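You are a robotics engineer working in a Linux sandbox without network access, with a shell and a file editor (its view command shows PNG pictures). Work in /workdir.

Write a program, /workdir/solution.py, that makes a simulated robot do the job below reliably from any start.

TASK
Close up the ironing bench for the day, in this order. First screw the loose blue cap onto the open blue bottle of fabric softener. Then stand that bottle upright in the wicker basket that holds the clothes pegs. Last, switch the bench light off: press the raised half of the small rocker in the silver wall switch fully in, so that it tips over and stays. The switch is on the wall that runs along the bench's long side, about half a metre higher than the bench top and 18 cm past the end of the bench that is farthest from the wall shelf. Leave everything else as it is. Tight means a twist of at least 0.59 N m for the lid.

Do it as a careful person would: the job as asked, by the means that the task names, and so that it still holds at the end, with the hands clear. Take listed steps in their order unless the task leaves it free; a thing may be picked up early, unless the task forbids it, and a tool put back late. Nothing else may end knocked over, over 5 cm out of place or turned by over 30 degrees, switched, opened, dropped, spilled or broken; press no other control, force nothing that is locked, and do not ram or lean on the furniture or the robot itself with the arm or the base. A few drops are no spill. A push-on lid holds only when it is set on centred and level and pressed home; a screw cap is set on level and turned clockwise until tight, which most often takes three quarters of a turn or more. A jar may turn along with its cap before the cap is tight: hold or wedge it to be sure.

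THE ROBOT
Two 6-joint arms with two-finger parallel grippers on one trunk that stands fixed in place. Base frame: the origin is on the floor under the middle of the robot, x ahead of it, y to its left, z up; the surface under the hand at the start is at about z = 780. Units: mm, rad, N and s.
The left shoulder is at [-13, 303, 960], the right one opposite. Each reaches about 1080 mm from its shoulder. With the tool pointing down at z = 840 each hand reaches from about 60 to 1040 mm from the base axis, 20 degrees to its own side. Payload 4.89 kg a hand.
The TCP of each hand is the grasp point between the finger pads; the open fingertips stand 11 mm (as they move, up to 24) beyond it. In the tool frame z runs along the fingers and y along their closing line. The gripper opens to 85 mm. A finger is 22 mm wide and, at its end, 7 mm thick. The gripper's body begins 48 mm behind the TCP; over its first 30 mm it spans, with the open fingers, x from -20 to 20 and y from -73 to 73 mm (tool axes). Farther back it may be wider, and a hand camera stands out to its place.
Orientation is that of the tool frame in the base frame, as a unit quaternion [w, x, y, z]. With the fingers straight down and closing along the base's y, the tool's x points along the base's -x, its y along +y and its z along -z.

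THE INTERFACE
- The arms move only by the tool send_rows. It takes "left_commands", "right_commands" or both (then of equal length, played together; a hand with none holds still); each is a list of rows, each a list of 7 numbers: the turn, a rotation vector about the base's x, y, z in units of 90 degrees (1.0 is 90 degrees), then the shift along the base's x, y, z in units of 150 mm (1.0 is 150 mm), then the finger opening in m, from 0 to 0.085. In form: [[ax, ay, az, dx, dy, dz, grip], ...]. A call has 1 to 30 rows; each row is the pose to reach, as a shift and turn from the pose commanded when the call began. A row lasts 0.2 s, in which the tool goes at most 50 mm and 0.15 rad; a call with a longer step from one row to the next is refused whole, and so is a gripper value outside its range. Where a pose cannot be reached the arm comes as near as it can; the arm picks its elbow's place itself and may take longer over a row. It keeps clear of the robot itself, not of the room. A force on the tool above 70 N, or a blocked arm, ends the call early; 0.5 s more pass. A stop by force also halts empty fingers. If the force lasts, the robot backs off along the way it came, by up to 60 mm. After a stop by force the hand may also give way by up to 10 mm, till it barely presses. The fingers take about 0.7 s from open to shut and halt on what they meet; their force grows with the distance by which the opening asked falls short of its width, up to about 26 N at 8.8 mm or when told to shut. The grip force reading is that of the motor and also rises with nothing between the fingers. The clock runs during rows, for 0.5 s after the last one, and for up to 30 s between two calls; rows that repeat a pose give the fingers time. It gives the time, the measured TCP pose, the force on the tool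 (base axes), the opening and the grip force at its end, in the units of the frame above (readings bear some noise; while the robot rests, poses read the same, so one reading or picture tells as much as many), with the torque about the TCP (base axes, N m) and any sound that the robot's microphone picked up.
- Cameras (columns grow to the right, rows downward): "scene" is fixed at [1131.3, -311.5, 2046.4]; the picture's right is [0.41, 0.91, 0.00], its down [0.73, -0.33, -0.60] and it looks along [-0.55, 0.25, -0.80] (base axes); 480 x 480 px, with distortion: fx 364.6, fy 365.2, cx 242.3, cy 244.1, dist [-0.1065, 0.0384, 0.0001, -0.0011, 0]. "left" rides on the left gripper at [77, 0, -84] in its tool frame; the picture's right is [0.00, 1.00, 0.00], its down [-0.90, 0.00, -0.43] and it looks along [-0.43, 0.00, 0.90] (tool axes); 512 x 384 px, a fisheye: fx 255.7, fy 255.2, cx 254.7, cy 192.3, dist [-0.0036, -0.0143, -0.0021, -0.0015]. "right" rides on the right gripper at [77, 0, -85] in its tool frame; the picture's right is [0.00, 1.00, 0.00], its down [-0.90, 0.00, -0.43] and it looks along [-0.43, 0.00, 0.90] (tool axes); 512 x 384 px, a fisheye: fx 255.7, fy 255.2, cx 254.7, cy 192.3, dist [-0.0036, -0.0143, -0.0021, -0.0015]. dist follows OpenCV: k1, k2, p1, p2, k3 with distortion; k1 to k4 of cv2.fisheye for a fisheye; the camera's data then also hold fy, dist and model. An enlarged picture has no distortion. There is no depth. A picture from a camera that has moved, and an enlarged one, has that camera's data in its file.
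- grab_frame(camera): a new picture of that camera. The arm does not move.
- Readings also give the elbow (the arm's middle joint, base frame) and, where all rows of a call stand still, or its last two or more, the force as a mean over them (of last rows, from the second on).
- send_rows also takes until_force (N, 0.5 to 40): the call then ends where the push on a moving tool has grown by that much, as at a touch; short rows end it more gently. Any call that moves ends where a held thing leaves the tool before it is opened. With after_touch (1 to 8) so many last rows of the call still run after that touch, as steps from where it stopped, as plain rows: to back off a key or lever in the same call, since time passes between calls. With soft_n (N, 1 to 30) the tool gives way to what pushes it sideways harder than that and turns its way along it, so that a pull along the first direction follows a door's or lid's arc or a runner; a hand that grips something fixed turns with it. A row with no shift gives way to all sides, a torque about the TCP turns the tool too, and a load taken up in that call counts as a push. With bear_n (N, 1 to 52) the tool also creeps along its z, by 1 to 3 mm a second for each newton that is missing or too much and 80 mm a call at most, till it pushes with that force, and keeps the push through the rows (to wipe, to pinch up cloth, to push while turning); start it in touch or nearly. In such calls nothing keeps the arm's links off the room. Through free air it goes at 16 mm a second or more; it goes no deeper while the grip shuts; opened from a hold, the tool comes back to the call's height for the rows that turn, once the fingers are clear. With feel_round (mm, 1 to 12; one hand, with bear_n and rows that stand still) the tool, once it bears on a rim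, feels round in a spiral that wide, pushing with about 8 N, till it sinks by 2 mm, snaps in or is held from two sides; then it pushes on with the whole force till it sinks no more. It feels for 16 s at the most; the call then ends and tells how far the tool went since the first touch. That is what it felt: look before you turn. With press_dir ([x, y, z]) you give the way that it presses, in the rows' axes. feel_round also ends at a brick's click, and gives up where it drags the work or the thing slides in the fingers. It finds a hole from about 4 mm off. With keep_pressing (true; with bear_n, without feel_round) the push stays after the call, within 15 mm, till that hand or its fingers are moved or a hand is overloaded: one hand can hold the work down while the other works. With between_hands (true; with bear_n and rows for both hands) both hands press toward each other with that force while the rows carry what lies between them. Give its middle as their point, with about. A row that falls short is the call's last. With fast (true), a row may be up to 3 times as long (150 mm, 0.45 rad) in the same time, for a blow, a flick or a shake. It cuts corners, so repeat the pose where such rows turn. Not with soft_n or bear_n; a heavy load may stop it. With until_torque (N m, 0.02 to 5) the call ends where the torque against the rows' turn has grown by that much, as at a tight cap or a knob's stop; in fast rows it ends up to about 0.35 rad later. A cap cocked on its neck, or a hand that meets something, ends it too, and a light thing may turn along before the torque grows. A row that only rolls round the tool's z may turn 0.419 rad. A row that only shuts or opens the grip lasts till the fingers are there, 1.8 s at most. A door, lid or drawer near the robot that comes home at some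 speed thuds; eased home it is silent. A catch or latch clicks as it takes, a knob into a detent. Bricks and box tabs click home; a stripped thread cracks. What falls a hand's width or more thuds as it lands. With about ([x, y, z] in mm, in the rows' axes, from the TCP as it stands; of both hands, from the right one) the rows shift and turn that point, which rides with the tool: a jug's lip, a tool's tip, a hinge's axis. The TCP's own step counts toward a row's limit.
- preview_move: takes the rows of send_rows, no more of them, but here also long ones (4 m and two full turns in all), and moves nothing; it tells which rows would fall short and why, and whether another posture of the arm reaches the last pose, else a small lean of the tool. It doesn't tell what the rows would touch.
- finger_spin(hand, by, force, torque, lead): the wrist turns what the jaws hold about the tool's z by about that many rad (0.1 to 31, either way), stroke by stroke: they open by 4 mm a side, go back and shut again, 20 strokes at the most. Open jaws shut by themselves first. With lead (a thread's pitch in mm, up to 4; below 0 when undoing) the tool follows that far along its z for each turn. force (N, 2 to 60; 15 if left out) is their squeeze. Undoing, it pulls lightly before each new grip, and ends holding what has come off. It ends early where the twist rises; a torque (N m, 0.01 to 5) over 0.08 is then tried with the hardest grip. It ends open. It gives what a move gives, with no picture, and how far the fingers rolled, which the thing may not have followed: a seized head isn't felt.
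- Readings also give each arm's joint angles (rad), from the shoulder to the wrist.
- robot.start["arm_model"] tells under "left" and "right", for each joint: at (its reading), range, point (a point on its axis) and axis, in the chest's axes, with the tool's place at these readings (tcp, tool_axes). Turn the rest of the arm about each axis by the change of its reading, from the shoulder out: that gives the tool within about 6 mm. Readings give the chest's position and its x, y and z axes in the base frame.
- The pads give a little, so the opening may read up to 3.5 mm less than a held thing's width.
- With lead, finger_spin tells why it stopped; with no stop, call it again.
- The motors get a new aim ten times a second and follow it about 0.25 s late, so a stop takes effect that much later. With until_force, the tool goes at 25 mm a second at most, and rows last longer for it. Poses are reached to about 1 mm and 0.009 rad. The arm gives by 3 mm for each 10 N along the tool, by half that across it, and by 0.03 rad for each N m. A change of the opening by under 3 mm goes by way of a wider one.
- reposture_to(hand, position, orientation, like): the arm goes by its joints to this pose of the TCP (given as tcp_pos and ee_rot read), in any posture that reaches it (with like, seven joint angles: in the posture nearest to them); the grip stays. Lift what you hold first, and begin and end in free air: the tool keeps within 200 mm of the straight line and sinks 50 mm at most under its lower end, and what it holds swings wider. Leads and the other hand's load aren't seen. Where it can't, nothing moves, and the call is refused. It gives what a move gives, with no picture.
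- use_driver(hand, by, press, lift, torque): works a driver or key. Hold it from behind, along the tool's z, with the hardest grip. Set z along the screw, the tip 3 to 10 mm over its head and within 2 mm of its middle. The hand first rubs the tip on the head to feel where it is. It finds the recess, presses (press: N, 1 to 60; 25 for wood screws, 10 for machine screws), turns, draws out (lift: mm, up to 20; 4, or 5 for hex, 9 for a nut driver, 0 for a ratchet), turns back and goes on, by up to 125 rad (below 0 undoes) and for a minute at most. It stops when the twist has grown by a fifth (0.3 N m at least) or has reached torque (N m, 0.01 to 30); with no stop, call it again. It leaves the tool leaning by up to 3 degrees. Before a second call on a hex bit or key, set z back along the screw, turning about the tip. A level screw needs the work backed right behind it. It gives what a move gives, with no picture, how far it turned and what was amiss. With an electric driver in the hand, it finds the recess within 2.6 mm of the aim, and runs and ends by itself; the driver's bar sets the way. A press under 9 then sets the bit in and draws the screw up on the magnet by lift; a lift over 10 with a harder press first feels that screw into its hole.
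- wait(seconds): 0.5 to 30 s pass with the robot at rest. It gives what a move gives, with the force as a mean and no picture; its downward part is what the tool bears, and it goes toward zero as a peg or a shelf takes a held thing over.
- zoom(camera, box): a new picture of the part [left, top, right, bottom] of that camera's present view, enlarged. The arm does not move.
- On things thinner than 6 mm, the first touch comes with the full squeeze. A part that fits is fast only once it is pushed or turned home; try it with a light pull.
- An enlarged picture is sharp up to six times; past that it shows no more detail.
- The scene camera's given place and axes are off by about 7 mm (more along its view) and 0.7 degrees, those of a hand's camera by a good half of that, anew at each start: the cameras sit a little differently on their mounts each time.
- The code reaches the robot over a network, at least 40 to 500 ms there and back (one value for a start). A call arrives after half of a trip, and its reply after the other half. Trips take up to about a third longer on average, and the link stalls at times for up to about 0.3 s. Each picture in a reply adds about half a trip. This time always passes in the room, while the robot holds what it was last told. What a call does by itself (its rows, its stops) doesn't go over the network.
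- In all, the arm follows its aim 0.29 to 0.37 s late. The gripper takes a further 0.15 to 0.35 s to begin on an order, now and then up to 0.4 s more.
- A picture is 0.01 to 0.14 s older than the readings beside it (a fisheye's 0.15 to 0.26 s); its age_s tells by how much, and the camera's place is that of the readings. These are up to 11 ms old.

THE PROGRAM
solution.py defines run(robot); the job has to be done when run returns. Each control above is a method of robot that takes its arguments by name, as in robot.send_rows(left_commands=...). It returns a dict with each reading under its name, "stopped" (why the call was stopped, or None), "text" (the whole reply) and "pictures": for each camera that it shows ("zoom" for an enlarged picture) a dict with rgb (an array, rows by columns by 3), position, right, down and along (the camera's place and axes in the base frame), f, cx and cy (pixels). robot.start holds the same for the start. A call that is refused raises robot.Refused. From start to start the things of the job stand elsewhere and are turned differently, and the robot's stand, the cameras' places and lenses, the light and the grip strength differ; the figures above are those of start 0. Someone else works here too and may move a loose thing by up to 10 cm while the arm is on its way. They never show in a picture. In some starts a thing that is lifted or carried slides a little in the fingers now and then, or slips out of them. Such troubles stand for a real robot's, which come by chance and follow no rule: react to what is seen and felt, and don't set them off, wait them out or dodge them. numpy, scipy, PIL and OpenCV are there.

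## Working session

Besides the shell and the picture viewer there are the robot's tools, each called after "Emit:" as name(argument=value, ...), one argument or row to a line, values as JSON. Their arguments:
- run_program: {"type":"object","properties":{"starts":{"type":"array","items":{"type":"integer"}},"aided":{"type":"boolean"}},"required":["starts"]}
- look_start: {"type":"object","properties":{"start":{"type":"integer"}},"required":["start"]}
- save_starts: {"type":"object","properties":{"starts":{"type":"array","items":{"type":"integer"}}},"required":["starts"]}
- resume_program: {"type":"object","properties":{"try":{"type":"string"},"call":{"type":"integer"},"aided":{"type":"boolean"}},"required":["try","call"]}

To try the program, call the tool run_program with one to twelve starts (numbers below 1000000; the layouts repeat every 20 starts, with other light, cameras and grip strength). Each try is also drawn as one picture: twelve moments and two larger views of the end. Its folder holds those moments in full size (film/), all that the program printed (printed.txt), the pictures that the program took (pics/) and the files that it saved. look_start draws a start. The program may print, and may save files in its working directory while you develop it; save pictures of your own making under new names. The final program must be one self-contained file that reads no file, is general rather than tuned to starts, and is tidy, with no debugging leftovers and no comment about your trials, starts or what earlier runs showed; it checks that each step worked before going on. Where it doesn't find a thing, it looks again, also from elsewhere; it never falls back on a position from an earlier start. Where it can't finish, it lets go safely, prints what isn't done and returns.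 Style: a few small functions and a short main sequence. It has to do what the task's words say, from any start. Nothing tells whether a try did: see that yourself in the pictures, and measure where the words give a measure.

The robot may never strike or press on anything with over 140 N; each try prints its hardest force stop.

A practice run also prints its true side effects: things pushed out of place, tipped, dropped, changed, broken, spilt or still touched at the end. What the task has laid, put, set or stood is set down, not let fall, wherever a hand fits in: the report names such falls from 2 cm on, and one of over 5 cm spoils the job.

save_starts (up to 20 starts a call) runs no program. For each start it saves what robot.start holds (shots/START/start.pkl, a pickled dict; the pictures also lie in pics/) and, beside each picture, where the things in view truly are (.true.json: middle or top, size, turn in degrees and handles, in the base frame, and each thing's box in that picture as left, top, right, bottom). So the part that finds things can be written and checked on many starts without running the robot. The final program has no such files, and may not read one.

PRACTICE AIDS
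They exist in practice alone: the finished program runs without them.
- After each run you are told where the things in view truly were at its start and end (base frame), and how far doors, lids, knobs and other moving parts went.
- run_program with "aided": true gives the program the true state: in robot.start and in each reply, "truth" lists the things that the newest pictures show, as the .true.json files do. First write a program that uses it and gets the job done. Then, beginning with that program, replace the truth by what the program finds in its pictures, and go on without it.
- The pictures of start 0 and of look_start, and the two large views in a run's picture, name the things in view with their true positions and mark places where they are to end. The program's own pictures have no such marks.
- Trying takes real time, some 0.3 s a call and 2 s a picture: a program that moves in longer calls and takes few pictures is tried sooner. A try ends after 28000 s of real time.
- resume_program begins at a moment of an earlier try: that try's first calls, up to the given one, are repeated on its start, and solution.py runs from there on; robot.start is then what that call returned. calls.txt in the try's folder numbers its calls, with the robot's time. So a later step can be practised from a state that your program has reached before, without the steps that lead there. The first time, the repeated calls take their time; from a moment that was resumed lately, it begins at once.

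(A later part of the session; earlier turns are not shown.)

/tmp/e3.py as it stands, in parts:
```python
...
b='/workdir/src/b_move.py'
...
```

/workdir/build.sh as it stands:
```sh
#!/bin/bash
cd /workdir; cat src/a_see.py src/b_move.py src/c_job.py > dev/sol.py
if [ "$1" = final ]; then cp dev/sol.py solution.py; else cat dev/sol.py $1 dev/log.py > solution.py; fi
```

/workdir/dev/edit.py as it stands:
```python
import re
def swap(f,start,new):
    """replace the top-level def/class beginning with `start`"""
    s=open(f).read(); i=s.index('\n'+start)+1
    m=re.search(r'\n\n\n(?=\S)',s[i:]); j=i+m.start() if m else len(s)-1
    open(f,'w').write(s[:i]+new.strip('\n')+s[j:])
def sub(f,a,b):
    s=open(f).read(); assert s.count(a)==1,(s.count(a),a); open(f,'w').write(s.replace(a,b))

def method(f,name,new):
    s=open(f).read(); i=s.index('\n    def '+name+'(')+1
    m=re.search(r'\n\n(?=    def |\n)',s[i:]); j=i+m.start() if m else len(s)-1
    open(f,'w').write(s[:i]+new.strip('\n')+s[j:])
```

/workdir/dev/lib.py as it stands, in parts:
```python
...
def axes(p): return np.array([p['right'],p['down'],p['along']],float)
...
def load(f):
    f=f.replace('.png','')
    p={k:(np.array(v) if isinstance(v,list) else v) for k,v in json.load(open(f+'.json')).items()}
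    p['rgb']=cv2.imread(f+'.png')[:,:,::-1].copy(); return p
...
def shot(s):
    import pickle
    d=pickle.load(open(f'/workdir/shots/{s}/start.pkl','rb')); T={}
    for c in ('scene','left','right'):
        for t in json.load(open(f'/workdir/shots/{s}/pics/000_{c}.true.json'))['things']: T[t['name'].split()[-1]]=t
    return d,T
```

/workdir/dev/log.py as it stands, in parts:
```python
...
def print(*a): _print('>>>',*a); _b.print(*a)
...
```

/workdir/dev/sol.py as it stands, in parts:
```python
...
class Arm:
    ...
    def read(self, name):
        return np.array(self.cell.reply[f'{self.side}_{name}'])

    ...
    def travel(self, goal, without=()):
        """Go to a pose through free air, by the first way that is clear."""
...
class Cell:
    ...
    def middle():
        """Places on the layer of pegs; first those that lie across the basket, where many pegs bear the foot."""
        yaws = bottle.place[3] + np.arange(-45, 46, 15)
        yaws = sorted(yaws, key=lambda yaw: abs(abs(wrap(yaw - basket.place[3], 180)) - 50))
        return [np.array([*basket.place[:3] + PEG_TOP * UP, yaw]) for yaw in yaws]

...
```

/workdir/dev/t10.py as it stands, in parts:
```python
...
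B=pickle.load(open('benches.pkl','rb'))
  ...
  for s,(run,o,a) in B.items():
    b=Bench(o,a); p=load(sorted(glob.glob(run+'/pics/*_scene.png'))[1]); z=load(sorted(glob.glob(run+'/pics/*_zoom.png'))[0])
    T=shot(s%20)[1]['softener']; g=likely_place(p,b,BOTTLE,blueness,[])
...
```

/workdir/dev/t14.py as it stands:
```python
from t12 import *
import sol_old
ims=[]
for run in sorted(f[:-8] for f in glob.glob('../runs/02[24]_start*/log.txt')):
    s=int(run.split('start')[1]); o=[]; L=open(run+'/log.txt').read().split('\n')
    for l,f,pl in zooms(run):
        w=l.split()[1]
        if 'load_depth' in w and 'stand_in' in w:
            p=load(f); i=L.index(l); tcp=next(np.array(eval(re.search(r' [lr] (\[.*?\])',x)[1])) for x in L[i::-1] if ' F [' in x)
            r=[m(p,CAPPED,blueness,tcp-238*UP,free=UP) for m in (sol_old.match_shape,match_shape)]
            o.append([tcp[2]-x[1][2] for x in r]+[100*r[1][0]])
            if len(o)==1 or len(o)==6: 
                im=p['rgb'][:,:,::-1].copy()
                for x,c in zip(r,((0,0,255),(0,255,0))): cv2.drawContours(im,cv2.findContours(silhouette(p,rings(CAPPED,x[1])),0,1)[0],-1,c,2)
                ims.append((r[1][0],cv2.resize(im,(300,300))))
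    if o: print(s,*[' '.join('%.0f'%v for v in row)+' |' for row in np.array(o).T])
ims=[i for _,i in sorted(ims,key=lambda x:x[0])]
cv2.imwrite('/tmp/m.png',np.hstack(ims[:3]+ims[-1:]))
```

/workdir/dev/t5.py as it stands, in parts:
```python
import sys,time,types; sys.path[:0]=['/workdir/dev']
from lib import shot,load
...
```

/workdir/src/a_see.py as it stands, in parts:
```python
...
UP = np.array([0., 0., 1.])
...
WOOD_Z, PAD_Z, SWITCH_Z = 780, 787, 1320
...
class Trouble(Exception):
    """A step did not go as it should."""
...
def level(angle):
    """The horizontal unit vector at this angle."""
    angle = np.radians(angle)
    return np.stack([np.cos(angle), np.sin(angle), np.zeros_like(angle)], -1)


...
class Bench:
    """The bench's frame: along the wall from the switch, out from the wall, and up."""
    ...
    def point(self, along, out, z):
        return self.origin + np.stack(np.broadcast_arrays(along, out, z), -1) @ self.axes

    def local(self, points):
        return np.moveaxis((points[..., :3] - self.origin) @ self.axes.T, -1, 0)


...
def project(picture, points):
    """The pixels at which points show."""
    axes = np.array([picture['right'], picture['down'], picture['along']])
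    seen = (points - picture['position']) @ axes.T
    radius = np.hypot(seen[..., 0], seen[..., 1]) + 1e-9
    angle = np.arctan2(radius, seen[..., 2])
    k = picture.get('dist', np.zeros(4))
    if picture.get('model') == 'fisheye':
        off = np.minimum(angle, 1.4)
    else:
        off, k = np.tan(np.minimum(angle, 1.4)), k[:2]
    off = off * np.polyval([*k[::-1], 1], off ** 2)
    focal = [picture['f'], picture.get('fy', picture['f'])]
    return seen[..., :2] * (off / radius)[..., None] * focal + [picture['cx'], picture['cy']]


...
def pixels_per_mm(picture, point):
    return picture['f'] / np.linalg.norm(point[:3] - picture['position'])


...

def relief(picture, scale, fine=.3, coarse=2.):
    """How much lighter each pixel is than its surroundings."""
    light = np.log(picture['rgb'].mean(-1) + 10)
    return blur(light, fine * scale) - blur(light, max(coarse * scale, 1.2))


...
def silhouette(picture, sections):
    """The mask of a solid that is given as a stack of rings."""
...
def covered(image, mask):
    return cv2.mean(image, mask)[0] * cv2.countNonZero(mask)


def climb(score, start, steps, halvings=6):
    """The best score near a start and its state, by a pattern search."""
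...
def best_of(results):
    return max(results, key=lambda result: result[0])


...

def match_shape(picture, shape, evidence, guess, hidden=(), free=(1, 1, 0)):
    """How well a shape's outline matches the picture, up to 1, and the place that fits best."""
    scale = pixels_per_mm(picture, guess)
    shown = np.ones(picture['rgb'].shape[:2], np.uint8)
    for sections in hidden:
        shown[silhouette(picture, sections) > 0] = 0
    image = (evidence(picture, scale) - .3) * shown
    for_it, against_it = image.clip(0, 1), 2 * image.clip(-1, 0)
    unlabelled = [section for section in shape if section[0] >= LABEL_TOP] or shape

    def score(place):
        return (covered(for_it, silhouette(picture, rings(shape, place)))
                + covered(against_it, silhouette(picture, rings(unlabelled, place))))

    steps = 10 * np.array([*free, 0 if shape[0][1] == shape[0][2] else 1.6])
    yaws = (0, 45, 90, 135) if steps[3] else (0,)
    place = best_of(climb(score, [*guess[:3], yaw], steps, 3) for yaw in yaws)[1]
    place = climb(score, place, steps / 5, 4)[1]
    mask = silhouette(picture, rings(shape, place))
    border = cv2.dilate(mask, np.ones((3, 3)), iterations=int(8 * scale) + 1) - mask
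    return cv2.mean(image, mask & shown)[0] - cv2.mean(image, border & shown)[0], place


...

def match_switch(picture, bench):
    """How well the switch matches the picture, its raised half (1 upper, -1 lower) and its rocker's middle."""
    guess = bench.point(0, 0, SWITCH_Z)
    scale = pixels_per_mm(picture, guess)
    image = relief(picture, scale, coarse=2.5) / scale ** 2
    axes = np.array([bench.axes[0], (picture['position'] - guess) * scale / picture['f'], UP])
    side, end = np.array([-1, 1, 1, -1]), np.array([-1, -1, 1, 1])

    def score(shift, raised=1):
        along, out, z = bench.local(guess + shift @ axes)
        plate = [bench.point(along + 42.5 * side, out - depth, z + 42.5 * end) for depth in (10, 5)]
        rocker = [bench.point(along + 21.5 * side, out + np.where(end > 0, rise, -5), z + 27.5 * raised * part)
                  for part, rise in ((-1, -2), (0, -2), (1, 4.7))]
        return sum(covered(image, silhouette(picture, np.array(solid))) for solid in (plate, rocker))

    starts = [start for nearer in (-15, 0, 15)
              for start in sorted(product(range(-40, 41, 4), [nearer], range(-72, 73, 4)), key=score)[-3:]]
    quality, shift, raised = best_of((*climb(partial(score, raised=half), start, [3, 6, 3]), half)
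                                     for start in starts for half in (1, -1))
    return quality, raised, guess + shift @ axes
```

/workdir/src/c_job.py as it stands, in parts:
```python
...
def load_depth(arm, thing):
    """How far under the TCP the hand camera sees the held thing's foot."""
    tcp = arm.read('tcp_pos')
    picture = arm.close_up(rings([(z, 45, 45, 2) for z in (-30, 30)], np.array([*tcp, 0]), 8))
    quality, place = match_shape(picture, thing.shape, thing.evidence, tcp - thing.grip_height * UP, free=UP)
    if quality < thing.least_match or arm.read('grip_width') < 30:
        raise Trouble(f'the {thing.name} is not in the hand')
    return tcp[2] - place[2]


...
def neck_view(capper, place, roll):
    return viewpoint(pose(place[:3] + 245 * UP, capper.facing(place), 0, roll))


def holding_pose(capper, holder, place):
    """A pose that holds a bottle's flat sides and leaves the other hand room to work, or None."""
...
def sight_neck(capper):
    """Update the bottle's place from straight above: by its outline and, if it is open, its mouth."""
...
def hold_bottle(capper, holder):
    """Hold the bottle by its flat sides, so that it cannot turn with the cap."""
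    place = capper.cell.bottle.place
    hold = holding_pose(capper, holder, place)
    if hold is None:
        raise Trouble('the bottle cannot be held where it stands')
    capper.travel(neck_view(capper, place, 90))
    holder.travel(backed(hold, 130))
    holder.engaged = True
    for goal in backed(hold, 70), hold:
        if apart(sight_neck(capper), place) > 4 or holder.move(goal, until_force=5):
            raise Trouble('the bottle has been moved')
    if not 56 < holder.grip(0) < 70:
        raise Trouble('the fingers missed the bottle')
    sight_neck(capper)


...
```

View /tmp/m.png

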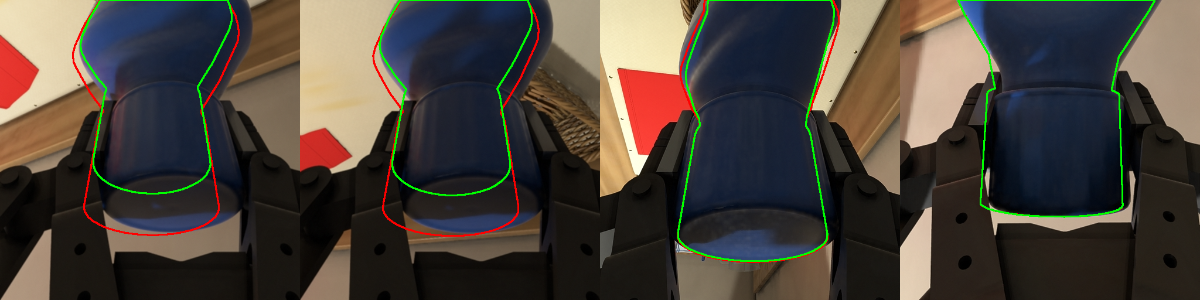

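```bash
cd /workdir; cat > /tmp/e6.py <<'EOF'
import sys; sys.path[:0]=['/workdir/dev']
from edit import *
f='/workdir/src/a_see.py'
sub(f,'hidden=(), free=(1, 1, 0)):','hidden=(), free=(1, 1, 0), strictness=2):')
sub(f,'2 * image.clip(-1, 0)','strictness * image.clip(-1, 0)')
f='/workdir/src/c_job.py'
sub(f,'''    quality, place = match_shape(picture, thing.shape, thing.evidence, tcp - thing.grip_height * UP, free=UP)
    if quality < thing.least_match or''','''    guess = tcp - thing.grip_height * UP
    quality, place = match_shape(picture, thing.shape, thing.evidence, guess, free=UP, strictness=.6)
    if quality < .3 or''')
sub(f,'''    place = capper.cell.bottle.place
    hold = holding_pose(capper, holder, place)
    if hold is None:
        raise Trouble('the bottle cannot be held where it stands')
    capper.travel(neck_view(capper, place, 90))
''','''    capper.travel(neck_view(capper, capper.cell.bottle.place, 90))
    place = sight_neck(capper)
    hold = holding_pose(capper, holder, place)
    if hold is None:
        raise Trouble('the bottle cannot be held where it stands')
    capper.travel(neck_view(capper, place, 90))
''')
EOF
python /tmp/e6.py; ./build.sh; cd dev; sed -i 's/for m in (sol_old.match_shape,match_shape)\]/for m in (sol_old.match_shape,partial(match_shape,strictness=.6))]/' t14.py; python t14.py | cut -d'|' -f2,3 | tr '\n' ';'
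cat > t9.py <<'EOF'
from t10 import *
import inspect,sol
src=inspect.getsource(sol.match_switch).replace('def match_switch(picture, bench)','def msw(picture, bench, H)').replace('for half in (1, -1)','for half in (H,)')
exec(src)
for s,(run,o,a) in B.items():
    if 'match_switch' not in open(run+'/log.txt').read(): continue
    p=load(sorted(glob.glob(run+'/pics/*_zoom.png'))[-1]); b=Bench(o,a); T=np.array(shot(s%20)[1]['rocker']['centre'])
    print(s,*[('%.0f'%r[0],(b.axes@(r[2]-T)).round().tolist()) for r in [msw(p,b,h) for h in(1,-1)]],'cam',b.axes@(p['position']-T))
EOF
python t9.py
```

```text
 238 238 238 238 238 238 | 78 79 78 72 74 72 ; 241 241 242 241 241 241 | 69 70 70 74 76 71 ; 238 238 238 238 238 238 | 78 77 77 77 80 77 ; 234 234 234 233 233 233 | 56 56 56 56 56 58 ; 240 239 238 239 240 240 | 62 62 65 66 67 71 ; 237 237 237 238 238 238 | 75 75 75 75 74 71 ; 245 245 245 245 245 245 | 68 69 71 68 69 65 ; 242 242 242 250 249 249 248 249 | 76 76 73 71 76 75 74 73 ; 239 239 239 239 239 239 | 74 75 74 73 75 67 ; 244 244 244 244 244 244 | 76 76 76 78 79 81 ; 236 236 236 236 236 236 | 68 68 68 66 70 69 ; 244 244 244 243 243 243 | 66 66 66 65 67 66 ; 243 243 243 243 243 244 | 78 78 79 81 81 83 ; 240 240 240 240 240 241 | 77 77 78 74 73 73 ; 236 236 236 236 236 236 | 64 64 64 65 67 70 ; 236 236 236 237 237 237 | 70 71 70 77 76 72 ; 248 248 248 248 248 248 | 76 75 75 72 66 65 ; 230 230 230 230 230 230 | 60 60 63 61 59 58 ; 240 240 240 240 240 240 | 68 68 68 67 66 66 ; 243 243 240 240 240 241 | 71 71 75 74 75 78 ; 239 239 240 240 239 240 | 45 44 47 45 43 45 ; 231 231 231 231 231 230 | 64 66 65 66 63 56 ; 243 243 243 243 243 243 | 67 66 66 64 64 60 ;49 ('272', [6.0, -10.0, -5.0]) ('251', [6.0, -11.0, -4.0]) cam [  0.5 255.2 -17.4]
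52 ('320', [1.0, -4.0, -0.0]) ('315', [1.0, -4.0, -0.0]) cam [ 50.6 242.9  39. ]
60 ('353', [3.0, 0.0, 3.0]) ('319', [3.0, -0.0, 3.0]) cam [ -0.1 239.9 -16.5]
61 ('305', [-2.0, 2.0, -1.0]) ('282', [-2.0, 1.0, -1.0]) cam [ -6.7 253.8 -17.7]
62 ('333', [-0.0, -4.0, 4.0]) ('305', [-0.0, -5.0, 4.0]) cam [ -2.2 247.  -18.7]
63 ('288', [-2.0, -6.0, -2.0]) ('265', [-1.0, -6.0, -2.0]) cam [ -6.2 248.1 -20.5]
64 ('319', [6.0, 0.0, 1.0]) ('288', [5.0, -0.0, 1.0]) cam [  6.  238.8 -15.7]
65 ('309', [0.0, -1.0, -4.0]) ('285', [0.0, -1.0, -4.0]) cam [ -5.2 248.1 -17.4]
66 ('330', [2.0, -3.0, 2.0]) ('300', [2.0, -3.0, 2.0]) cam [  4.8 245.3 -18.8]
67 ('291', [-1.0, -3.0, 0.0]) ('276', [-1.0, -4.0, 0.0]) cam [111.2 218.6  56.9]
70 ('290', [-8.0, -5.0, -2.0]) ('278', [-8.0, -5.0, -2.0]) cam [ 74.9 230.   39.4]
72 ('324', [3.0, 5.0, -0.0]) ('186', [2.0, -5.0, -1.0]) cam [ 76.5 214.4  38.9]
68 ('309', [1.0, 2.0, 0.0]) ('281', [1.0, 2.0, 0.0]) cam [ -0.9 249.9 -18.4]
69 ('299', [-4.0, -1.0, -1.0]) ('272', [-4.0, -1.0, -1.0]) cam [ -1.3 248.3 -17.2]
71 ('291', [-0.0, -3.0, 1.0]) ('264', [-0.0, -3.0, 1.0]) cam [ -6.9 255.1 -16.5]
73 ('311', [2.0, -1.0, 0.0]) ('285', [2.0, -1.0, 1.0]) cam [ 11.6 250.  -16.2]
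74 ('293', [-4.0, -9.0, 4.0]) ('265', [-3.0, -9.0, 4.0]) cam [  3.3 245.  -17.7]
75 ('320', [3.0, 4.0, 1.0]) ('294', [3.0, 4.0, 1.0]) cam [ 10.4 256.3 -16.7]
76 ('351', [-2.0, -4.0, -1.0]) ('320', [-2.0, -4.0, -1.0]) cam [ -0.9 249.8 -17.8]
77 ('358', [0.0, 6.0, 2.0]) ('326', [0.0, 6.0, 2.0]) cam [ 12.8 240.6 -15.4]
79 ('336', [6.0, 6.0, 3.0]) ('326', [6.0, 5.0, 3.0]) cam [ 53.7 239.5  39.2]
80 ('338', [-1.0, -4.0, 1.0]) ('309', [-1.0, -5.0, 1.0]) cam [ -5.6 249.5 -17.1]
```

```bash
cd /workdir; cat > /tmp/e7.py <<'EOF'
import sys; sys.path[:0]=['/workdir/dev']
from edit import *
f='/workdir/src/a_see.py'
swap(f,'def match_switch','''def match_switch(picture, bench):
    """How well the switch matches the picture, its raised half (1 upper, -1 lower) and its rocker's middle."""
    guess = bench.point(0, 0, SWITCH_Z)
    scale = pixels_per_mm(picture, guess)
    smooth, sharp = (relief(picture, scale, *blurs) / scale ** 2 for blurs in ((1.5, 5), (.3, 2.5)))
    axes = np.array([bench.axes[0], (picture['position'] - guess) * scale / picture['f'], UP])
    side, end = np.array([-1, 1, 1, -1]), np.array([-1, -1, 1, 1])

    def score(shift, image=smooth, raised=1):
        along, out, z = bench.local(guess + shift @ axes)
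        plate = [bench.point(along + 42.5 * side, out - depth, z + 42.5 * end) for depth in (10, 5)]
        rocker = [bench.point(along + 21.5 * side, out + np.where(end > 0, rise, -5), z + 27.5 * raised * part)
                  for part, rise in ((-1, -2), (0, -2), (1, 4.7))]
        return sum(covered(image, silhouette(picture, np.array(solid))) for solid in (plate, rocker))

    starts = sorted(product(range(-40, 41, 5), (-15, 0, 15), range(-70, 71, 5)), key=score)[-6:]
    rough = best_of(climb(score, start, [3, 6, 3]) for start in starts)[1]
    quality, shift, raised = best_of(
        (*climb(partial(score, image=sharp, raised=half), rough + [0, nearer, 0], [1, 3, 1], 4), half)
        for nearer, half in product((-4, 0, 4, 8), (1, -1)))
    return quality, raised, guess + shift @ axes
''')
EOF
python /tmp/e7.py; ./build.sh; cd dev; cat > t9.py <<'EOF'
from t10 import *
rg=np.random.default_rng(0)
for s,(run,o,a) in B.items():
    if s not in (49,52,67,70,72,79,63,75): continue
    p=load(sorted(glob.glob(run+'/pics/*_zoom.png'))[-1]); t=time.time()
    print(s,*['%.0f'%(r[0]*r[1]) for r in [match_switch(p,Bench(o+[*rg.normal(0,10,2),0],a+rg.normal(0,.7))) for _ in range(10)]],'%.1fs'%((time.time()-t)/10))
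EOF
python t9.py
```

```text
49 271 268 290 256 115 261 283 277 280 260 1.2s
52 321 318 316 -157 323 -321 328 319 326 307 1.2s
63 273 287 316 271 290 271 308 279 284 293 1.2s
67 305 291 288 294 275 285 305 288 274 290 1.2s
70 296 296 300 283 302 297 310 292 290 279 1.2s
72 328 326 324 340 313 328 323 333 324 299 1.2s
75 306 313 328 297 330 325 321 297 323 300 1.1s
79 365 327 330 329 347 345 326 345 328 -150 1.2s
```

```bash
cd /workdir/dev; cat > t9.py <<'EOF'
from t10 import *
def msw(picture, bench, levels, n):
    guess = bench.point(0, 0, SWITCH_Z)
    scale = pixels_per_mm(picture, guess)
    images = [relief(picture, scale, *blurs) / scale ** 2 for blurs in levels]
    axes = np.array([bench.axes[0], (picture['position'] - guess) * scale / picture['f'], UP])
    side, end = np.array([-1, 1, 1, -1]), np.array([-1, -1, 1, 1])
    def score(shift, image=images[0], raised=1):
        along, out, z = bench.local(guess + shift @ axes)
        plate = [bench.point(along + 42.5 * side, out - depth, z + 42.5 * end) for depth in (10, 5)]
        rocker = [bench.point(along + 21.5 * side, out + np.where(end > 0, rise, -5), z + 27.5 * raised * part)
                  for part, rise in ((-1, -2), (0, -2), (1, 4.7))]
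        return sum(covered(image, silhouette(picture, np.array(solid))) for solid in (plate, rocker))
    starts = sorted(product(range(-40, 41, 4), (-15, 0, 15), range(-72, 73, 4)), key=score)[-n:]
    rough = best_of(climb(score, start, [3, 6, 3]) for start in starts)[1]
    quality, shift, raised = best_of(
        (*climb(partial(score, image=images[-1], raised=half), rough + [0, nearer, 0], [3, 6, 3]), half)
        for nearer, half in product((-12,-6, 0, 6, 12), (1, -1)))
    return quality, raised, guess + shift @ axes
for levels,n in [([(.3,2.5)],8),([(.7,3)],8),([(1,3),(.5,2.5)],8)]:
  rg=np.random.default_rng(0); print(levels)
  for s,(run,o,a) in B.items():
    if s not in (49,52,70,79): continue
    p=load(sorted(glob.glob(run+'/pics/*_zoom.png'))[-1]); t=time.time()
    print(s,*['%.0f'%(r[0]*r[1]) for r in [msw(p,Bench(o+[*rg.normal(0,10,2),0],a+rg.normal(0,.7)),levels,n) for _ in range(16)]],'%.1fs'%((time.time()-t)/16))
EOF
python t9.py
```

```text
[(0.3, 2.5)]
49 271 268 290 256 108 261 283 277 280 261 262 277 265 272 289 278 1.6s
52 328 319 326 307 295 326 327 322 -297 311 341 322 327 -295 343 318 1.7s
70 289 296 277 283 305 288 275 292 295 297 300 280 302 297 310 289 1.6s
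79 333 320 340 339 335 352 301 338 335 345 333 308 321 327 350 314 1.7s
[(0.7, 3)]
49 285 281 307 267 112 273 299 292 295 271 273 292 277 287 306 295 1.6s
52 355 347 353 326 321 351 355 351 324 337 370 345 356 321 369 345 1.6s
70 310 325 300 309 330 312 298 319 322 320 325 305 328 324 339 316 1.6s
79 355 343 363 364 359 379 351 363 363 370 357 326 342 350 380 334 1.6s
[(1, 3), (0.5, 2.5)]
49 253 250 270 239 -100 243 264 259 261 243 244 259 247 254 270 260 1.6s
52 306 298 304 284 278 304 305 302 278 291 317 300 306 277 315 298 1.6s
70 269 279 259 268 284 270 259 275 277 277 280 264 282 278 289 272 1.6s
79 309 298 316 316 312 327 303 314 313 321 311 287 298 304 327 293 1.7s
```

```bash
cd /workdir; cat > /tmp/e8.py <<'EOF'
import sys; sys.path[:0]=['/workdir/dev']
from edit import *
f='/workdir/src/a_see.py'
sub(f,'''    smooth, sharp = (relief(picture, scale, *blurs) / scale ** 2 for blurs in ((1.5, 5), (.3, 2.5)))
''','''    image = relief(picture, scale, .7, 3) / scale ** 2
''')
sub(f,'def score(shift, image=smooth, raised=1)','def score(shift, raised=1)')
sub(f,'''    starts = sorted(product(range(-40, 41, 5), (-15, 0, 15), range(-70, 71, 5)), key=score)[-6:]
    rough = best_of(climb(score, start, [3, 6, 3]) for start in starts)[1]
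    quality, shift, raised = best_of(
        (*climb(partial(score, image=sharp, raised=half), rough + [0, nearer, 0], [1, 3, 1], 4), half)
        for nearer, half in product((-4, 0, 4, 8), (1, -1)))
''','''    starts = sorted(product(range(-44, 45, 4), range(-30, 31, 15), range(-72, 73, 4)), key=score)[-8:]
    rough = best_of(climb(score, start, [3, 6, 3]) for start in starts)[1]
    quality, shift, raised = best_of((*climb(partial(score, raised=half), rough + [0, nearer, 0], [3, 6, 3]), half)
                                     for nearer, half in product(range(-12, 13, 6), (1, -1)))
''')
sub(f,'def relief(picture, scale, fine=.3, coarse=2.):','def relief(picture, scale, fine, coarse):')
EOF
python /tmp/e8.py; ./build.sh; cd dev; cat > t9.py <<'EOF'
from t10 import *
rg=np.random.default_rng(0)
for s,(run,o,a) in B.items():
    if 'match_switch' not in open(run+'/log.txt').read(): continue
    p=load(sorted(glob.glob(run+'/pics/*_zoom.png'))[-1]); t=time.time()
    print(s,*['%.0f'%(r[0]*r[1]) for r in [match_switch(p,Bench(o+[*rg.normal(0,10,2),0],a+rg.normal(0,.7))) for _ in range(5 if s in (49,52,67,70,72,79) else 1)]],end='; ')
print(time.time()-t)
EOF
python t9.py
```

```text
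49 285 281 307 266 261; 52 340 357 328 345 340; 60 345; 61 328; 62 327; 63 300; 64 355; 65 327; 66 374; 67 319 322 295 294 317; 70 323 323 298 309 338; 72 357 370 336 380 361; 68 314; 69 306; 71 288; 73 307; 74 292; 75 335; 76 348; 77 386; 79 368 365 370 346 378; 80 365; 2.464900016784668
```

Emit:
run_program(
  starts=[79,75,78,81,82,83,84,85,86,87,90,92],
)

```text
start 79: the program ran to its end; ended at 300 s after 147 calls; force stops 0; side effects: none; picture: runs/025_start79/film.png
truly, at the start (base frame, mm): fabric softener middle [915.0, 189.0, 918.0], turned -39.0 degrees; wicker basket middle [695.0, 385.0, 832.0], turned 80.0 degrees; bench light switch rocker middle [180.0, 665.0, 1343.0], turned to 7.0 degrees (shut -7.0, open 7.0)
truly, at the end (base frame, mm): fabric softener middle [694.0, 389.0, 936.0], turned 25.0 degrees; wicker basket middle [695.0, 385.0, 832.0], turned 80.0 degrees; bench light switch rocker middle [180.0, 665.0, 1343.0], turned to -7.0 degrees (shut -7.0, open 7.0)
truly, parts that move: bench light switch rocker turns from -7 (shut) to 7 (open) degrees: 7 at the start, -7 to 7 on the way, -7 at the end
The cap is tight: 0.87 N m.
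The bottle stands in the basket.
The light is off.

start 75: the program ran to its end; ended at 299 s after 139 calls; force stops 0; side effects: none; picture: runs/025_start75/film.png
truly, at the start (base frame, mm): fabric softener middle [838.0, -483.0, 918.0], turned -125.0 degrees; wicker basket middle [900.0, -199.0, 832.0], turned -128.0 degrees; bench light switch rocker middle [633.0, 378.0, 1343.0], turned to 7.0 degrees (shut -7.0, open 7.0)
truly, at the end (base frame, mm): fabric softener middle [894.0, -193.0, 936.0], turned -86.0 degrees; wicker basket middle [900.0, -199.0, 832.0], turned -128.0 degrees; bench light switch rocker middle [633.0, 378.0, 1343.0], turned to -7.0 degrees (shut -7.0, open 7.0)
truly, parts that move: bench light switch rocker turns from -7 (shut) to 7 (open) degrees: 7 at the start, -7 to 7 on the way, -7 at the end
The cap is tight: 0.84 N m.
The bottle stands in the basket.
The light is off.

start 78: the program ran to its end; ended at 276 s after 173 calls; force stops 0; side effects: none; picture: runs/025_start78/film.png
truly, at the start (base frame, mm): fabric softener middle [781.0, -398.0, 918.0], turned 17.0 degrees; wicker basket middle [953.0, -200.0, 832.0], turned -78.0 degrees; bench light switch rocker middle [633.0, 378.0, 1343.0], turned to 7.0 degrees (shut -7.0, open 7.0)
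truly, at the end (base frame, mm): fabric softener middle [952.0, -197.0, 936.0], turned -28.0 degrees; wicker basket middle [953.0, -200.0, 832.0], turned -78.0 degrees; bench light switch rocker middle [633.0, 378.0, 1343.0], turned to -7.0 degrees (shut -7.0, open 7.0)
truly, parts that move: bench light switch rocker turns from -7 (shut) to 7 (open) degrees: 7 at the start, -7 to 7 on the way, -7 at the end
The cap is tight: 0.89 N m.
Trouble: stopped in row 9 (right hand): the held thing left the tool; the commanded pose is now the measured one.
Trouble: stopped in row 9 (right hand): the held thing left the tool; the commanded pose is now the measured one.
The bottle stands in the basket.
The light is off.

start 81: the program ran to its end; ended at 194 s after 108 calls; force stops 0; side effects: none; picture: runs/025_start81/film.png
truly, at the start (base frame, mm): fabric softener middle [690.0, -357.0, 918.0], turned -74.0 degrees; wicker basket middle [856.0, -243.0, 832.0], turned 148.0 degrees; bench light switch rocker middle [633.0, 378.0, 1343.0], turned to 7.0 degrees (shut -7.0, open 7.0)
truly, at the end (base frame, mm): fabric softener middle [853.0, -246.0, 936.0], turned -90.0 degrees; wicker basket middle [856.0, -243.0, 832.0], turned 148.0 degrees; bench light switch rocker middle [633.0, 378.0, 1343.0], turned to -7.0 degrees (shut -7.0, open 7.0)
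truly, parts that move: bench light switch rocker turns from -7 (shut) to 7 (open) degrees: 7 at the start, -7 to 7 on the way, -7 at the end
The cap is tight: 0.87 N m.
The bottle stands in the basket.
The light is off.

start 82: the program ran to its end; ended at 225 s after 123 calls; force stops 0; side effects: none; picture: runs/025_start82/film.png
truly, at the start (base frame, mm): fabric softener middle [784.0, -469.0, 918.0], turned 111.0 degrees; wicker basket middle [861.0, -228.0, 832.0], turned -35.0 degrees; bench light switch rocker middle [633.0, 378.0, 1343.0], turned to 7.0 degrees (shut -7.0, open 7.0)
truly, at the end (base frame, mm): fabric softener middle [866.0, -225.0, 936.0], turned 87.0 degrees; wicker basket middle [861.0, -228.0, 832.0], turned -35.0 degrees; bench light switch rocker middle [633.0, 378.0, 1343.0], turned to -7.0 degrees (shut -7.0, open 7.0)
truly, parts that move: bench light switch rocker turns from -7 (shut) to 7 (open) degrees: 7 at the start, -7 to 7 on the way, -7 at the end
The cap is tight: 0.86 N m.
The bottle stands in the basket.
The light is off.

start 83: the program ran to its end; ended at 269 s after 155 calls; force stops 0; side effects: none; picture: runs/025_start83/film.png
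truly, at the start (base frame, mm): fabric softener middle [798.0, -401.0, 918.0], turned -10.0 degrees; wicker basket middle [1020.0, -178.0, 832.0], turned 145.0 degrees; bench light switch rocker middle [633.0, 378.0, 1343.0], turned to 7.0 degrees (shut -7.0, open 7.0)
truly, at the end (base frame, mm): fabric softener middle [1013.0, -182.0, 936.0], turned 22.0 degrees; wicker basket middle [1020.0, -178.0, 832.0], turned 145.0 degrees; bench light switch rocker middle [633.0, 378.0, 1343.0], turned to -7.0 degrees (shut -7.0, open 7.0)
truly, parts that move: bench light switch rocker turns from -7 (shut) to 7 (open) degrees: 7 at the start, -7 to 7 on the way, -7 at the end
The cap is tight: 0.85 N m.
The bottle stands in the basket.
The light is off.

start 84: the program ran to its end; ended at 229 s after 122 calls; force stops 0; side effects: none; picture: runs/025_start84/film.png
truly, at the start (base frame, mm): fabric softener middle [742.0, -357.0, 918.0], turned 54.0 degrees; wicker basket middle [950.0, -197.0, 832.0], turned 92.0 degrees; bench light switch rocker middle [633.0, 378.0, 1343.0], turned to 7.0 degrees (shut -7.0, open 7.0)
truly, at the end (base frame, mm): fabric softener middle [949.0, -202.0, 936.0], turned 139.0 degrees; wicker basket middle [950.0, -197.0, 832.0], turned 92.0 degrees; bench light switch rocker middle [633.0, 378.0, 1343.0], turned to -7.0 degrees (shut -7.0, open 7.0)
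truly, parts that move: bench light switch rocker turns from -7 (shut) to 7 (open) degrees: 7 at the start, -7 to 7 on the way, -7 at the end
The cap is tight: 0.84 N m.
The bottle stands in the basket.
The light is off.

start 85: the program ran to its end; ended at 211 s after 135 calls; force stops 0; side effects: none; picture: runs/025_start85/film.png
truly, at the start (base frame, mm): fabric softener middle [840.0, -489.0, 918.0], turned -154.0 degrees; wicker basket middle [817.0, -133.0, 832.0], turned 128.0 degrees; bench light switch rocker middle [633.0, 378.0, 1343.0], turned to 7.0 degrees (shut -7.0, open 7.0)
truly, at the end (base frame, mm): fabric softener middle [816.0, -138.0, 936.0], turned 171.0 degrees; wicker basket middle [817.0, -133.0, 832.0], turned 128.0 degrees; bench light switch rocker middle [633.0, 378.0, 1343.0], turned to -7.0 degrees (shut -7.0, open 7.0)
truly, parts that move: bench light switch rocker turns from -7 (shut) to 7 (open) degrees: 7 at the start, -7 to 7 on the way, -7 at the end
The cap is tight: 0.85 N m.
The bottle stands in the basket.
The light is off.

start 86: the program ran to its end; ended at 194 s after 107 calls; force stops 0; side effects: none; picture: runs/025_start86/film.png
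truly, at the start (base frame, mm): fabric softener middle [675.0, -289.0, 918.0], turned 96.0 degrees; wicker basket middle [925.0, -195.0, 832.0], turned 75.0 degrees; bench light switch rocker middle [668.0, 342.0, 1343.0], turned to 7.0 degrees (shut -7.0, open 7.0)
truly, at the end (base frame, mm): fabric softener middle [918.0, -199.0, 936.0], turned 110.0 degrees; wicker basket middle [925.0, -195.0, 832.0], turned 75.0 degrees; bench light switch rocker middle [668.0, 342.0, 1343.0], turned to -7.0 degrees (shut -7.0, open 7.0)
truly, parts that move: bench light switch rocker turns from -7 (shut) to 7 (open) degrees: 7 at the start, -7 to 7 on the way, -7 at the end
The cap is tight: 0.85 N m.
The bottle stands in the basket.
The light is off.

start 87: the program ran to its end; ended at 222 s after 127 calls; force stops 0; side effects: none; picture: runs/025_start87/film.png
truly, at the start (base frame, mm): fabric softener middle [674.0, 299.0, 918.0], turned -177.0 degrees; wicker basket middle [638.0, 524.0, 832.0], turned 115.0 degrees; bench light switch rocker middle [130.0, 715.0, 1343.0], turned to 7.0 degrees (shut -7.0, open 7.0)
truly, at the end (base frame, mm): fabric softener middle [634.0, 523.0, 936.0], turned -110.0 degrees; wicker basket middle [638.0, 524.0, 832.0], turned 115.0 degrees; bench light switch rocker middle [130.0, 715.0, 1343.0], turned to -7.0 degrees (shut -7.0, open 7.0)
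truly, parts that move: bench light switch rocker turns from -7 (shut) to 7 (open) degrees: 7 at the start, -7 to 7 on the way, -7 at the end
The cap is tight: 0.82 N m.
The bottle stands in the basket.
The light is off.

start 90: the program ran to its end; ended at 306 s after 144 calls; force stops 0; side effects: none; picture: runs/025_start90/film.png
truly, at the start (base frame, mm): fabric softener middle [919.0, 189.0, 918.0], turned -95.0 degrees; wicker basket middle [839.0, 415.0, 832.0], turned -165.0 degrees; bench light switch rocker middle [180.0, 665.0, 1343.0], turned to 7.0 degrees (shut -7.0, open 7.0)
truly, at the end (base frame, mm): fabric softener middle [836.0, 414.0, 936.0], turned -101.0 degrees; wicker basket middle [839.0, 415.0, 832.0], turned -165.0 degrees; bench light switch rocker middle [180.0, 665.0, 1343.0], turned to -7.0 degrees (shut -7.0, open 7.0)
truly, parts that move: bench light switch rocker turns from -7 (shut) to 7 (open) degrees: 7 at the start, -7 to 7 on the way, -7 at the end
The cap is tight: 0.85 N m.
The bottle stands in the basket.
The light is off.

start 92: the program ran to its end; ended at 277 s after 150 calls; force stops 0; side effects: none; picture: runs/025_start92/film.png
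truly, at the start (base frame, mm): fabric softener middle [926.0, 197.0, 918.0], turned -46.0 degrees; wicker basket middle [804.0, 459.0, 832.0], turned 180.0 degrees; bench light switch rocker middle [180.0, 665.0, 1343.0], turned to 7.0 degrees (shut -7.0, open 7.0)
truly, at the end (base frame, mm): fabric softener middle [803.0, 460.0, 936.0], turned 52.0 degrees; wicker basket middle [804.0, 459.0, 832.0], turned 180.0 degrees; bench light switch rocker middle [180.0, 665.0, 1343.0], turned to -7.0 degrees (shut -7.0, open 7.0)
truly, parts that move: bench light switch rocker turns from -7 (shut) to 7 (open) degrees: 7 at the start, -7 to 7 on the way, -7 at the end
The cap is tight: 0.85 N m.
The bottle stands in the basket.
The light is off.
```

```bash
cd /workdir; python dev/st.py 025; sed -n '/cap is tight/,/stands in the basket/p' runs/025_start78/log.txt | grep -v "survey\|park\|zoom\|match_\|sight_b" | sed 's/stand_in_basket>carry>//' | cut -c1-190
```

```text
025_start75 tilt 0 slides [] halts 0 feel 2 turn 262 finds 3 bask .57 bench .32 hand .63 mouth .52 near .64 survey .40 sw 332 click
025_start78 tilt 0 slides [8, 8, 6] halts 1 feel 0 turn 263 finds 4 bask .64 bench .33 hand .76 mouth .52 near .64 survey .52 sw 332 thud T T click
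025_start79 tilt 0 slides [] halts 0 feel 0 turn 263 finds 3 bask .49 bench .26 hand .70 mouth .80 near .75 survey .51 sw 357 click
025_start81 tilt 0 slides [] halts 0 feel 2 turn 261 finds 2 bask .61 bench .24 hand .64 mouth .79 near .72 survey .49 sw 370 click
025_start82 tilt 0 slides [] halts 0 feel 0 turn 262 finds 2 bask .87 bench .25 hand .64 mouth .58 near .75 survey .68 sw 301 click
025_start83 tilt 0 slides [] halts 0 feel 0 turn 261 finds 2 bask .65 bench .24 hand .77 mouth .46 near .63 survey .47 sw 313 click
025_start84 tilt 0 slides [] halts 0 feel 1 turn 261 finds 2 bask .45 bench .33 hand .71 mouth .66 near .67 survey .58 sw 315 click
025_start85 tilt 0 slides [] halts 0 feel 1 turn 263 finds 3 bask .74 bench .24 hand .60 mouth .54 near .73 survey .28 sw 322 click
025_start86 tilt 0 slides [] halts 0 feel 2 turn 261 finds 2 bask .66 bench .25 hand .76 mouth .53 near .66 survey .49 sw 315 click
025_start87 tilt 0 slides [8, 7, 7] halts 1 feel 0 turn 260 finds 2 bask .80 bench .23 hand .71 mouth .46 near .78 survey .62 sw 285 click
025_start90 tilt 0 slides [6, 6, 6] halts 0 feel 0 turn 260 finds 2 bask .75 bench .28 hand .65 mouth .51 near .64 survey .56 sw 335 click
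025_start92 tilt 0 slides [] halts 0 feel 2 turn 261 finds 3 bask .69 bench .28 hand .72 mouth .59 near .68 survey .54 sw 324 click
>>> The cap is tight: 0.89 N m.
73 116.3 clear_hands>let_go>grip r [779.8, -375.0, 1047.2] F [0.3, 1.0, -0.1] T [-0.01, 0.0, 0.01] w 84.6 0.1 q6 104
74 118.5 clear_hands>let_go>move r [780.0, -374.9, 1127.8] F [0.7, -0.2, 0.5] T [0.0, 0.0, 0.02] w 84.6 0.1 q6 105
75 120.5 clear_hands>let_go>grip l [760.2, -357.3, 947.6] F [-1.2, -0.7, 0.3] T [-0.03, 0.02, -0.02] w 85.0 0.1 q6 -1
76 123.3 clear_hands>let_go>move l [675.4, -282.6, 1013.5] F [0.3, 0.2, -0.1] T [-0.01, -0.01, 0.02] w 85.0 0.0 q6 -1
88 142.0 look_from_near>travel>move r [738.6, -380.0, 1103.8] F [-0.2, -0.2, 0.1] T [-0.03, 0.01, -0.01] w 84.6 0.1 q6 -1
91 144.5 pick_up>take>travel>move r [751.7, -372.1, 1090.2] F [-0.8, -0.1, -0.4] T [-0.02, 0.01, 0.01] w 84.6 0.0 q6 -1
92 149.0 pick_up>take>move r [790.3, -376.4, 1023.7] F [0.8, 0.7, 0.2] T [0.02, 0.01, -0.01] w 84.6 0.1 q6 -1
93 151.8 pick_up>take>grip r [790.0, -376.5, 1023.9] F [-0.6, -1.4, 0.1] T [0.02, 0.0, 0.03] w 50.8 29.7 q6 -1
       slide 0.00 0.1s
96 154.1 glide>lift>move r [789.4, -376.8, 1031.1] F [-0.2, -0.4, -7.0] T [0.01, -0.05, -0.04] w 50.8 29.8 q6 -1
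       slide 0.25 0.1s
98 157.1 glide>move r [811.0, -351.6, 1033.2] F [0.3, 0.6, -6.7] T [-0.02, -0.12, -0.02] w 50.8 29.6 q6 1
       slide 0.50 0.1s
100 160.5 cross_rim>lift>move r [811.6, -351.0, 1151.0] F [0.2, 0.4, -0.2] T [-0.02, -0.01, 0.0] w 0.0 23.9 q6 1 heard: thud stopped in row 9 (right hand): the held thing left the tool; the 
>>> Trouble: stopped in row 9 (right hand): the held thing left the tool; the commanded pose is now the measured one.
101 163.1 clear_hands>let_go>grip r [811.6, -351.0, 1150.9] F [0.7, 0.7, -0.2] T [0.01, 0.01, -0.01] w 85.3 0.0 q6 1
111 176.7 look_from_near>travel>move r [762.0, -363.7, 1104.1] F [0.4, 0.7, 0.0] T [-0.01, 0.0, 0.04] w 85.3 0.0 q6 0
114 179.2 pick_up>take>travel>move r [773.8, -354.8, 1089.8] F [-0.2, -0.7, 0.1] T [-0.02, -0.02, -0.01] w 85.3 0.0 q6 -0
115 183.7 pick_up>take>move r [809.7, -358.4, 1025.1] F [0.3, -0.4, -0.3] T [0.0, -0.01, -0.02] w 85.3 0.1 q6 -0
116 186.0 pick_up>take>grip r [809.6, -358.2, 1025.1] F [-0.1, 1.2, 0.1] T [-0.01, 0.01, -0.01] w 49.9 30.9 q6 -0
       slide 0.00 0.1s
119 188.3 glide>lift>move r [810.8, -358.7, 1033.1] F [0.0, -0.1, -6.2] T [-0.08, -0.05, 0.01] w 49.9 31.1 q6 -0
       slide 0.25 0.1s
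121 190.4 glide>move r [815.2, -353.7, 1033.0] F [-0.3, -0.3, -7.2] T [-0.03, -0.04, -0.02] w 49.9 30.4 q6 -0
       slide 0.25 0.1s
123 193.4 cross_rim>lift>move r [816.0, -353.3, 1150.3] F [-0.9, 0.5, 0.2] T [-0.01, -0.02, -0.02] w 0.3 24.9 q6 -0 stopped in row 9 (right hand): the held thing left the tool; the commanded
>>> Trouble: stopped in row 9 (right hand): the held thing left the tool; the commanded pose is now the measured one.
124 196.0 clear_hands>let_go>grip r [816.0, -353.2, 1150.3] F [0.1, -0.5, -0.2] T [0.0, -0.06, 0.01] w 85.3 0.1 q6 -0
134 209.6 look_from_near>travel>move r [769.8, -357.9, 1103.6] F [0.3, -0.6, 0.2] T [0.01, -0.01, 0.03] w 85.3 0.0 q6 -0
137 212.0 pick_up>take>travel>move r [781.6, -348.5, 1090.4] F [-0.1, 0.6, -0.1] T [0.02, 0.02, -0.03] w 85.3 0.1 q6 -0
138 216.4 pick_up>take>move r [818.1, -350.9, 1024.1] F [0.3, -0.3, 0.0] T [-0.02, 0.01, -0.02] w 85.3 0.1 q6 -0
139 218.7 pick_up>take>grip r [818.0, -351.2, 1024.2] F [0.1, -0.3, -0.3] T [-0.03, 0.0, 0.0] w 50.3 30.3 q6 -0
       slide 0.00 0.1s
142 220.9 glide>lift>move r [819.1, -351.6, 1031.4] F [-0.4, 0.4, -7.1] T [-0.01, -0.03, 0.03] w 50.3 30.2 q6 -0
       slide -0.25 0.1s
144 222.9 glide>move r [818.5, -350.9, 1031.4] F [1.4, -0.1, -6.4] T [0.01, -0.07, -0.01] w 49.9 30.2 q6 -0
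       slide 0.00 0.1s
146 225.8 cross_rim>lift>move r [819.8, -350.9, 1149.3] F [0.0, -0.5, -6.6] T [0.03, -0.05, 0.0] w 49.9 29.4 q6 -0
       slide 0.25 0.1s
148 229.6 cross_rim>move r [945.1, -199.1, 1150.7] F [0.3, 0.1, -6.3] T [0.01, -0.07, -0.03] w 49.9 29.2 q6 -4
149 231.4 cross_rim>move r [957.0, -197.2, 1151.1] F [-0.2, -0.1, -7.1] T [0.0, -0.06, 0.01] w 49.6 28.1 q6 -4
       slide 0.75 0.1s
151 237.2 set_down>move r [956.4, -196.9, 1050.4] F [0.0, 0.4, -6.4] T [0.01, -0.06, -0.05] w 49.6 27.9 q6 -4
152 239.0 set_down>move r [958.1, -196.9, 1043.4] F [-0.4, 0.6, -4.0] T [0.01, -0.05, 0.03] w 49.6 28.2 q6 -4 stopped in row 6 (right hand): the force on the tool changed by as much as was a
153 240.3 set_down>move r [957.8, -197.2, 1043.4] F [-1.0, 0.9, -4.1] T [0.03, 0.04, 0.01] w 49.6 27.7 q6 -4 stopped in row 3 (right hand): the force on the tool changed by as much as was as
154 242.7 set_down>grip r [957.9, -197.2, 1043.3] F [0.5, -0.2, -0.2] T [0.01, 0.0, 0.01] w 85.1 0.0 q6 -4
155 245.1 move r [917.2, -205.6, 1116.8] F [0.1, 0.2, -0.6] T [-0.05, -0.01, 0.03] w 85.1 0.1 q6 -5
>>> The bottle stands in the basket.
```

```bash
cd /workdir; cat > dev/inject.py <<'EOF'


# ---- development: stale knowledge, as if a thing had been moved after it was seen
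_run0=run
def run(robot):
    rg=np.random.default_rng(int(robot.start['pictures']['scene']['position'][0]*1000)%100000)
    kind=KINDS[rg.integers(len(KINDS))]; d=np.array([*rg.uniform(45,100)*level(rg.uniform(0,360)),rg.normal(0,15)])
    print('INJECT',kind,d.round()); done=[]
    def hook(name,thing,when='before'):
        f=globals()[name]
        def g(*a,**k):
            cell=a[0] if isinstance(a[0],Cell) else a[0].cell
            def shift():
                if not done: done.append(1); t=getattr(cell,thing); t.place=t.place+d*[1,1,1,thing!='cap']
            if when=='before': shift()
            r=f(*a,**k); shift(); return r
        globals()[name]=g
    hook(*kind)
    _run0(robot)
KINDS=[('sight_basket','basket','after')]
EOF
./build.sh dev/inject.py
```

```text
(no output)
```

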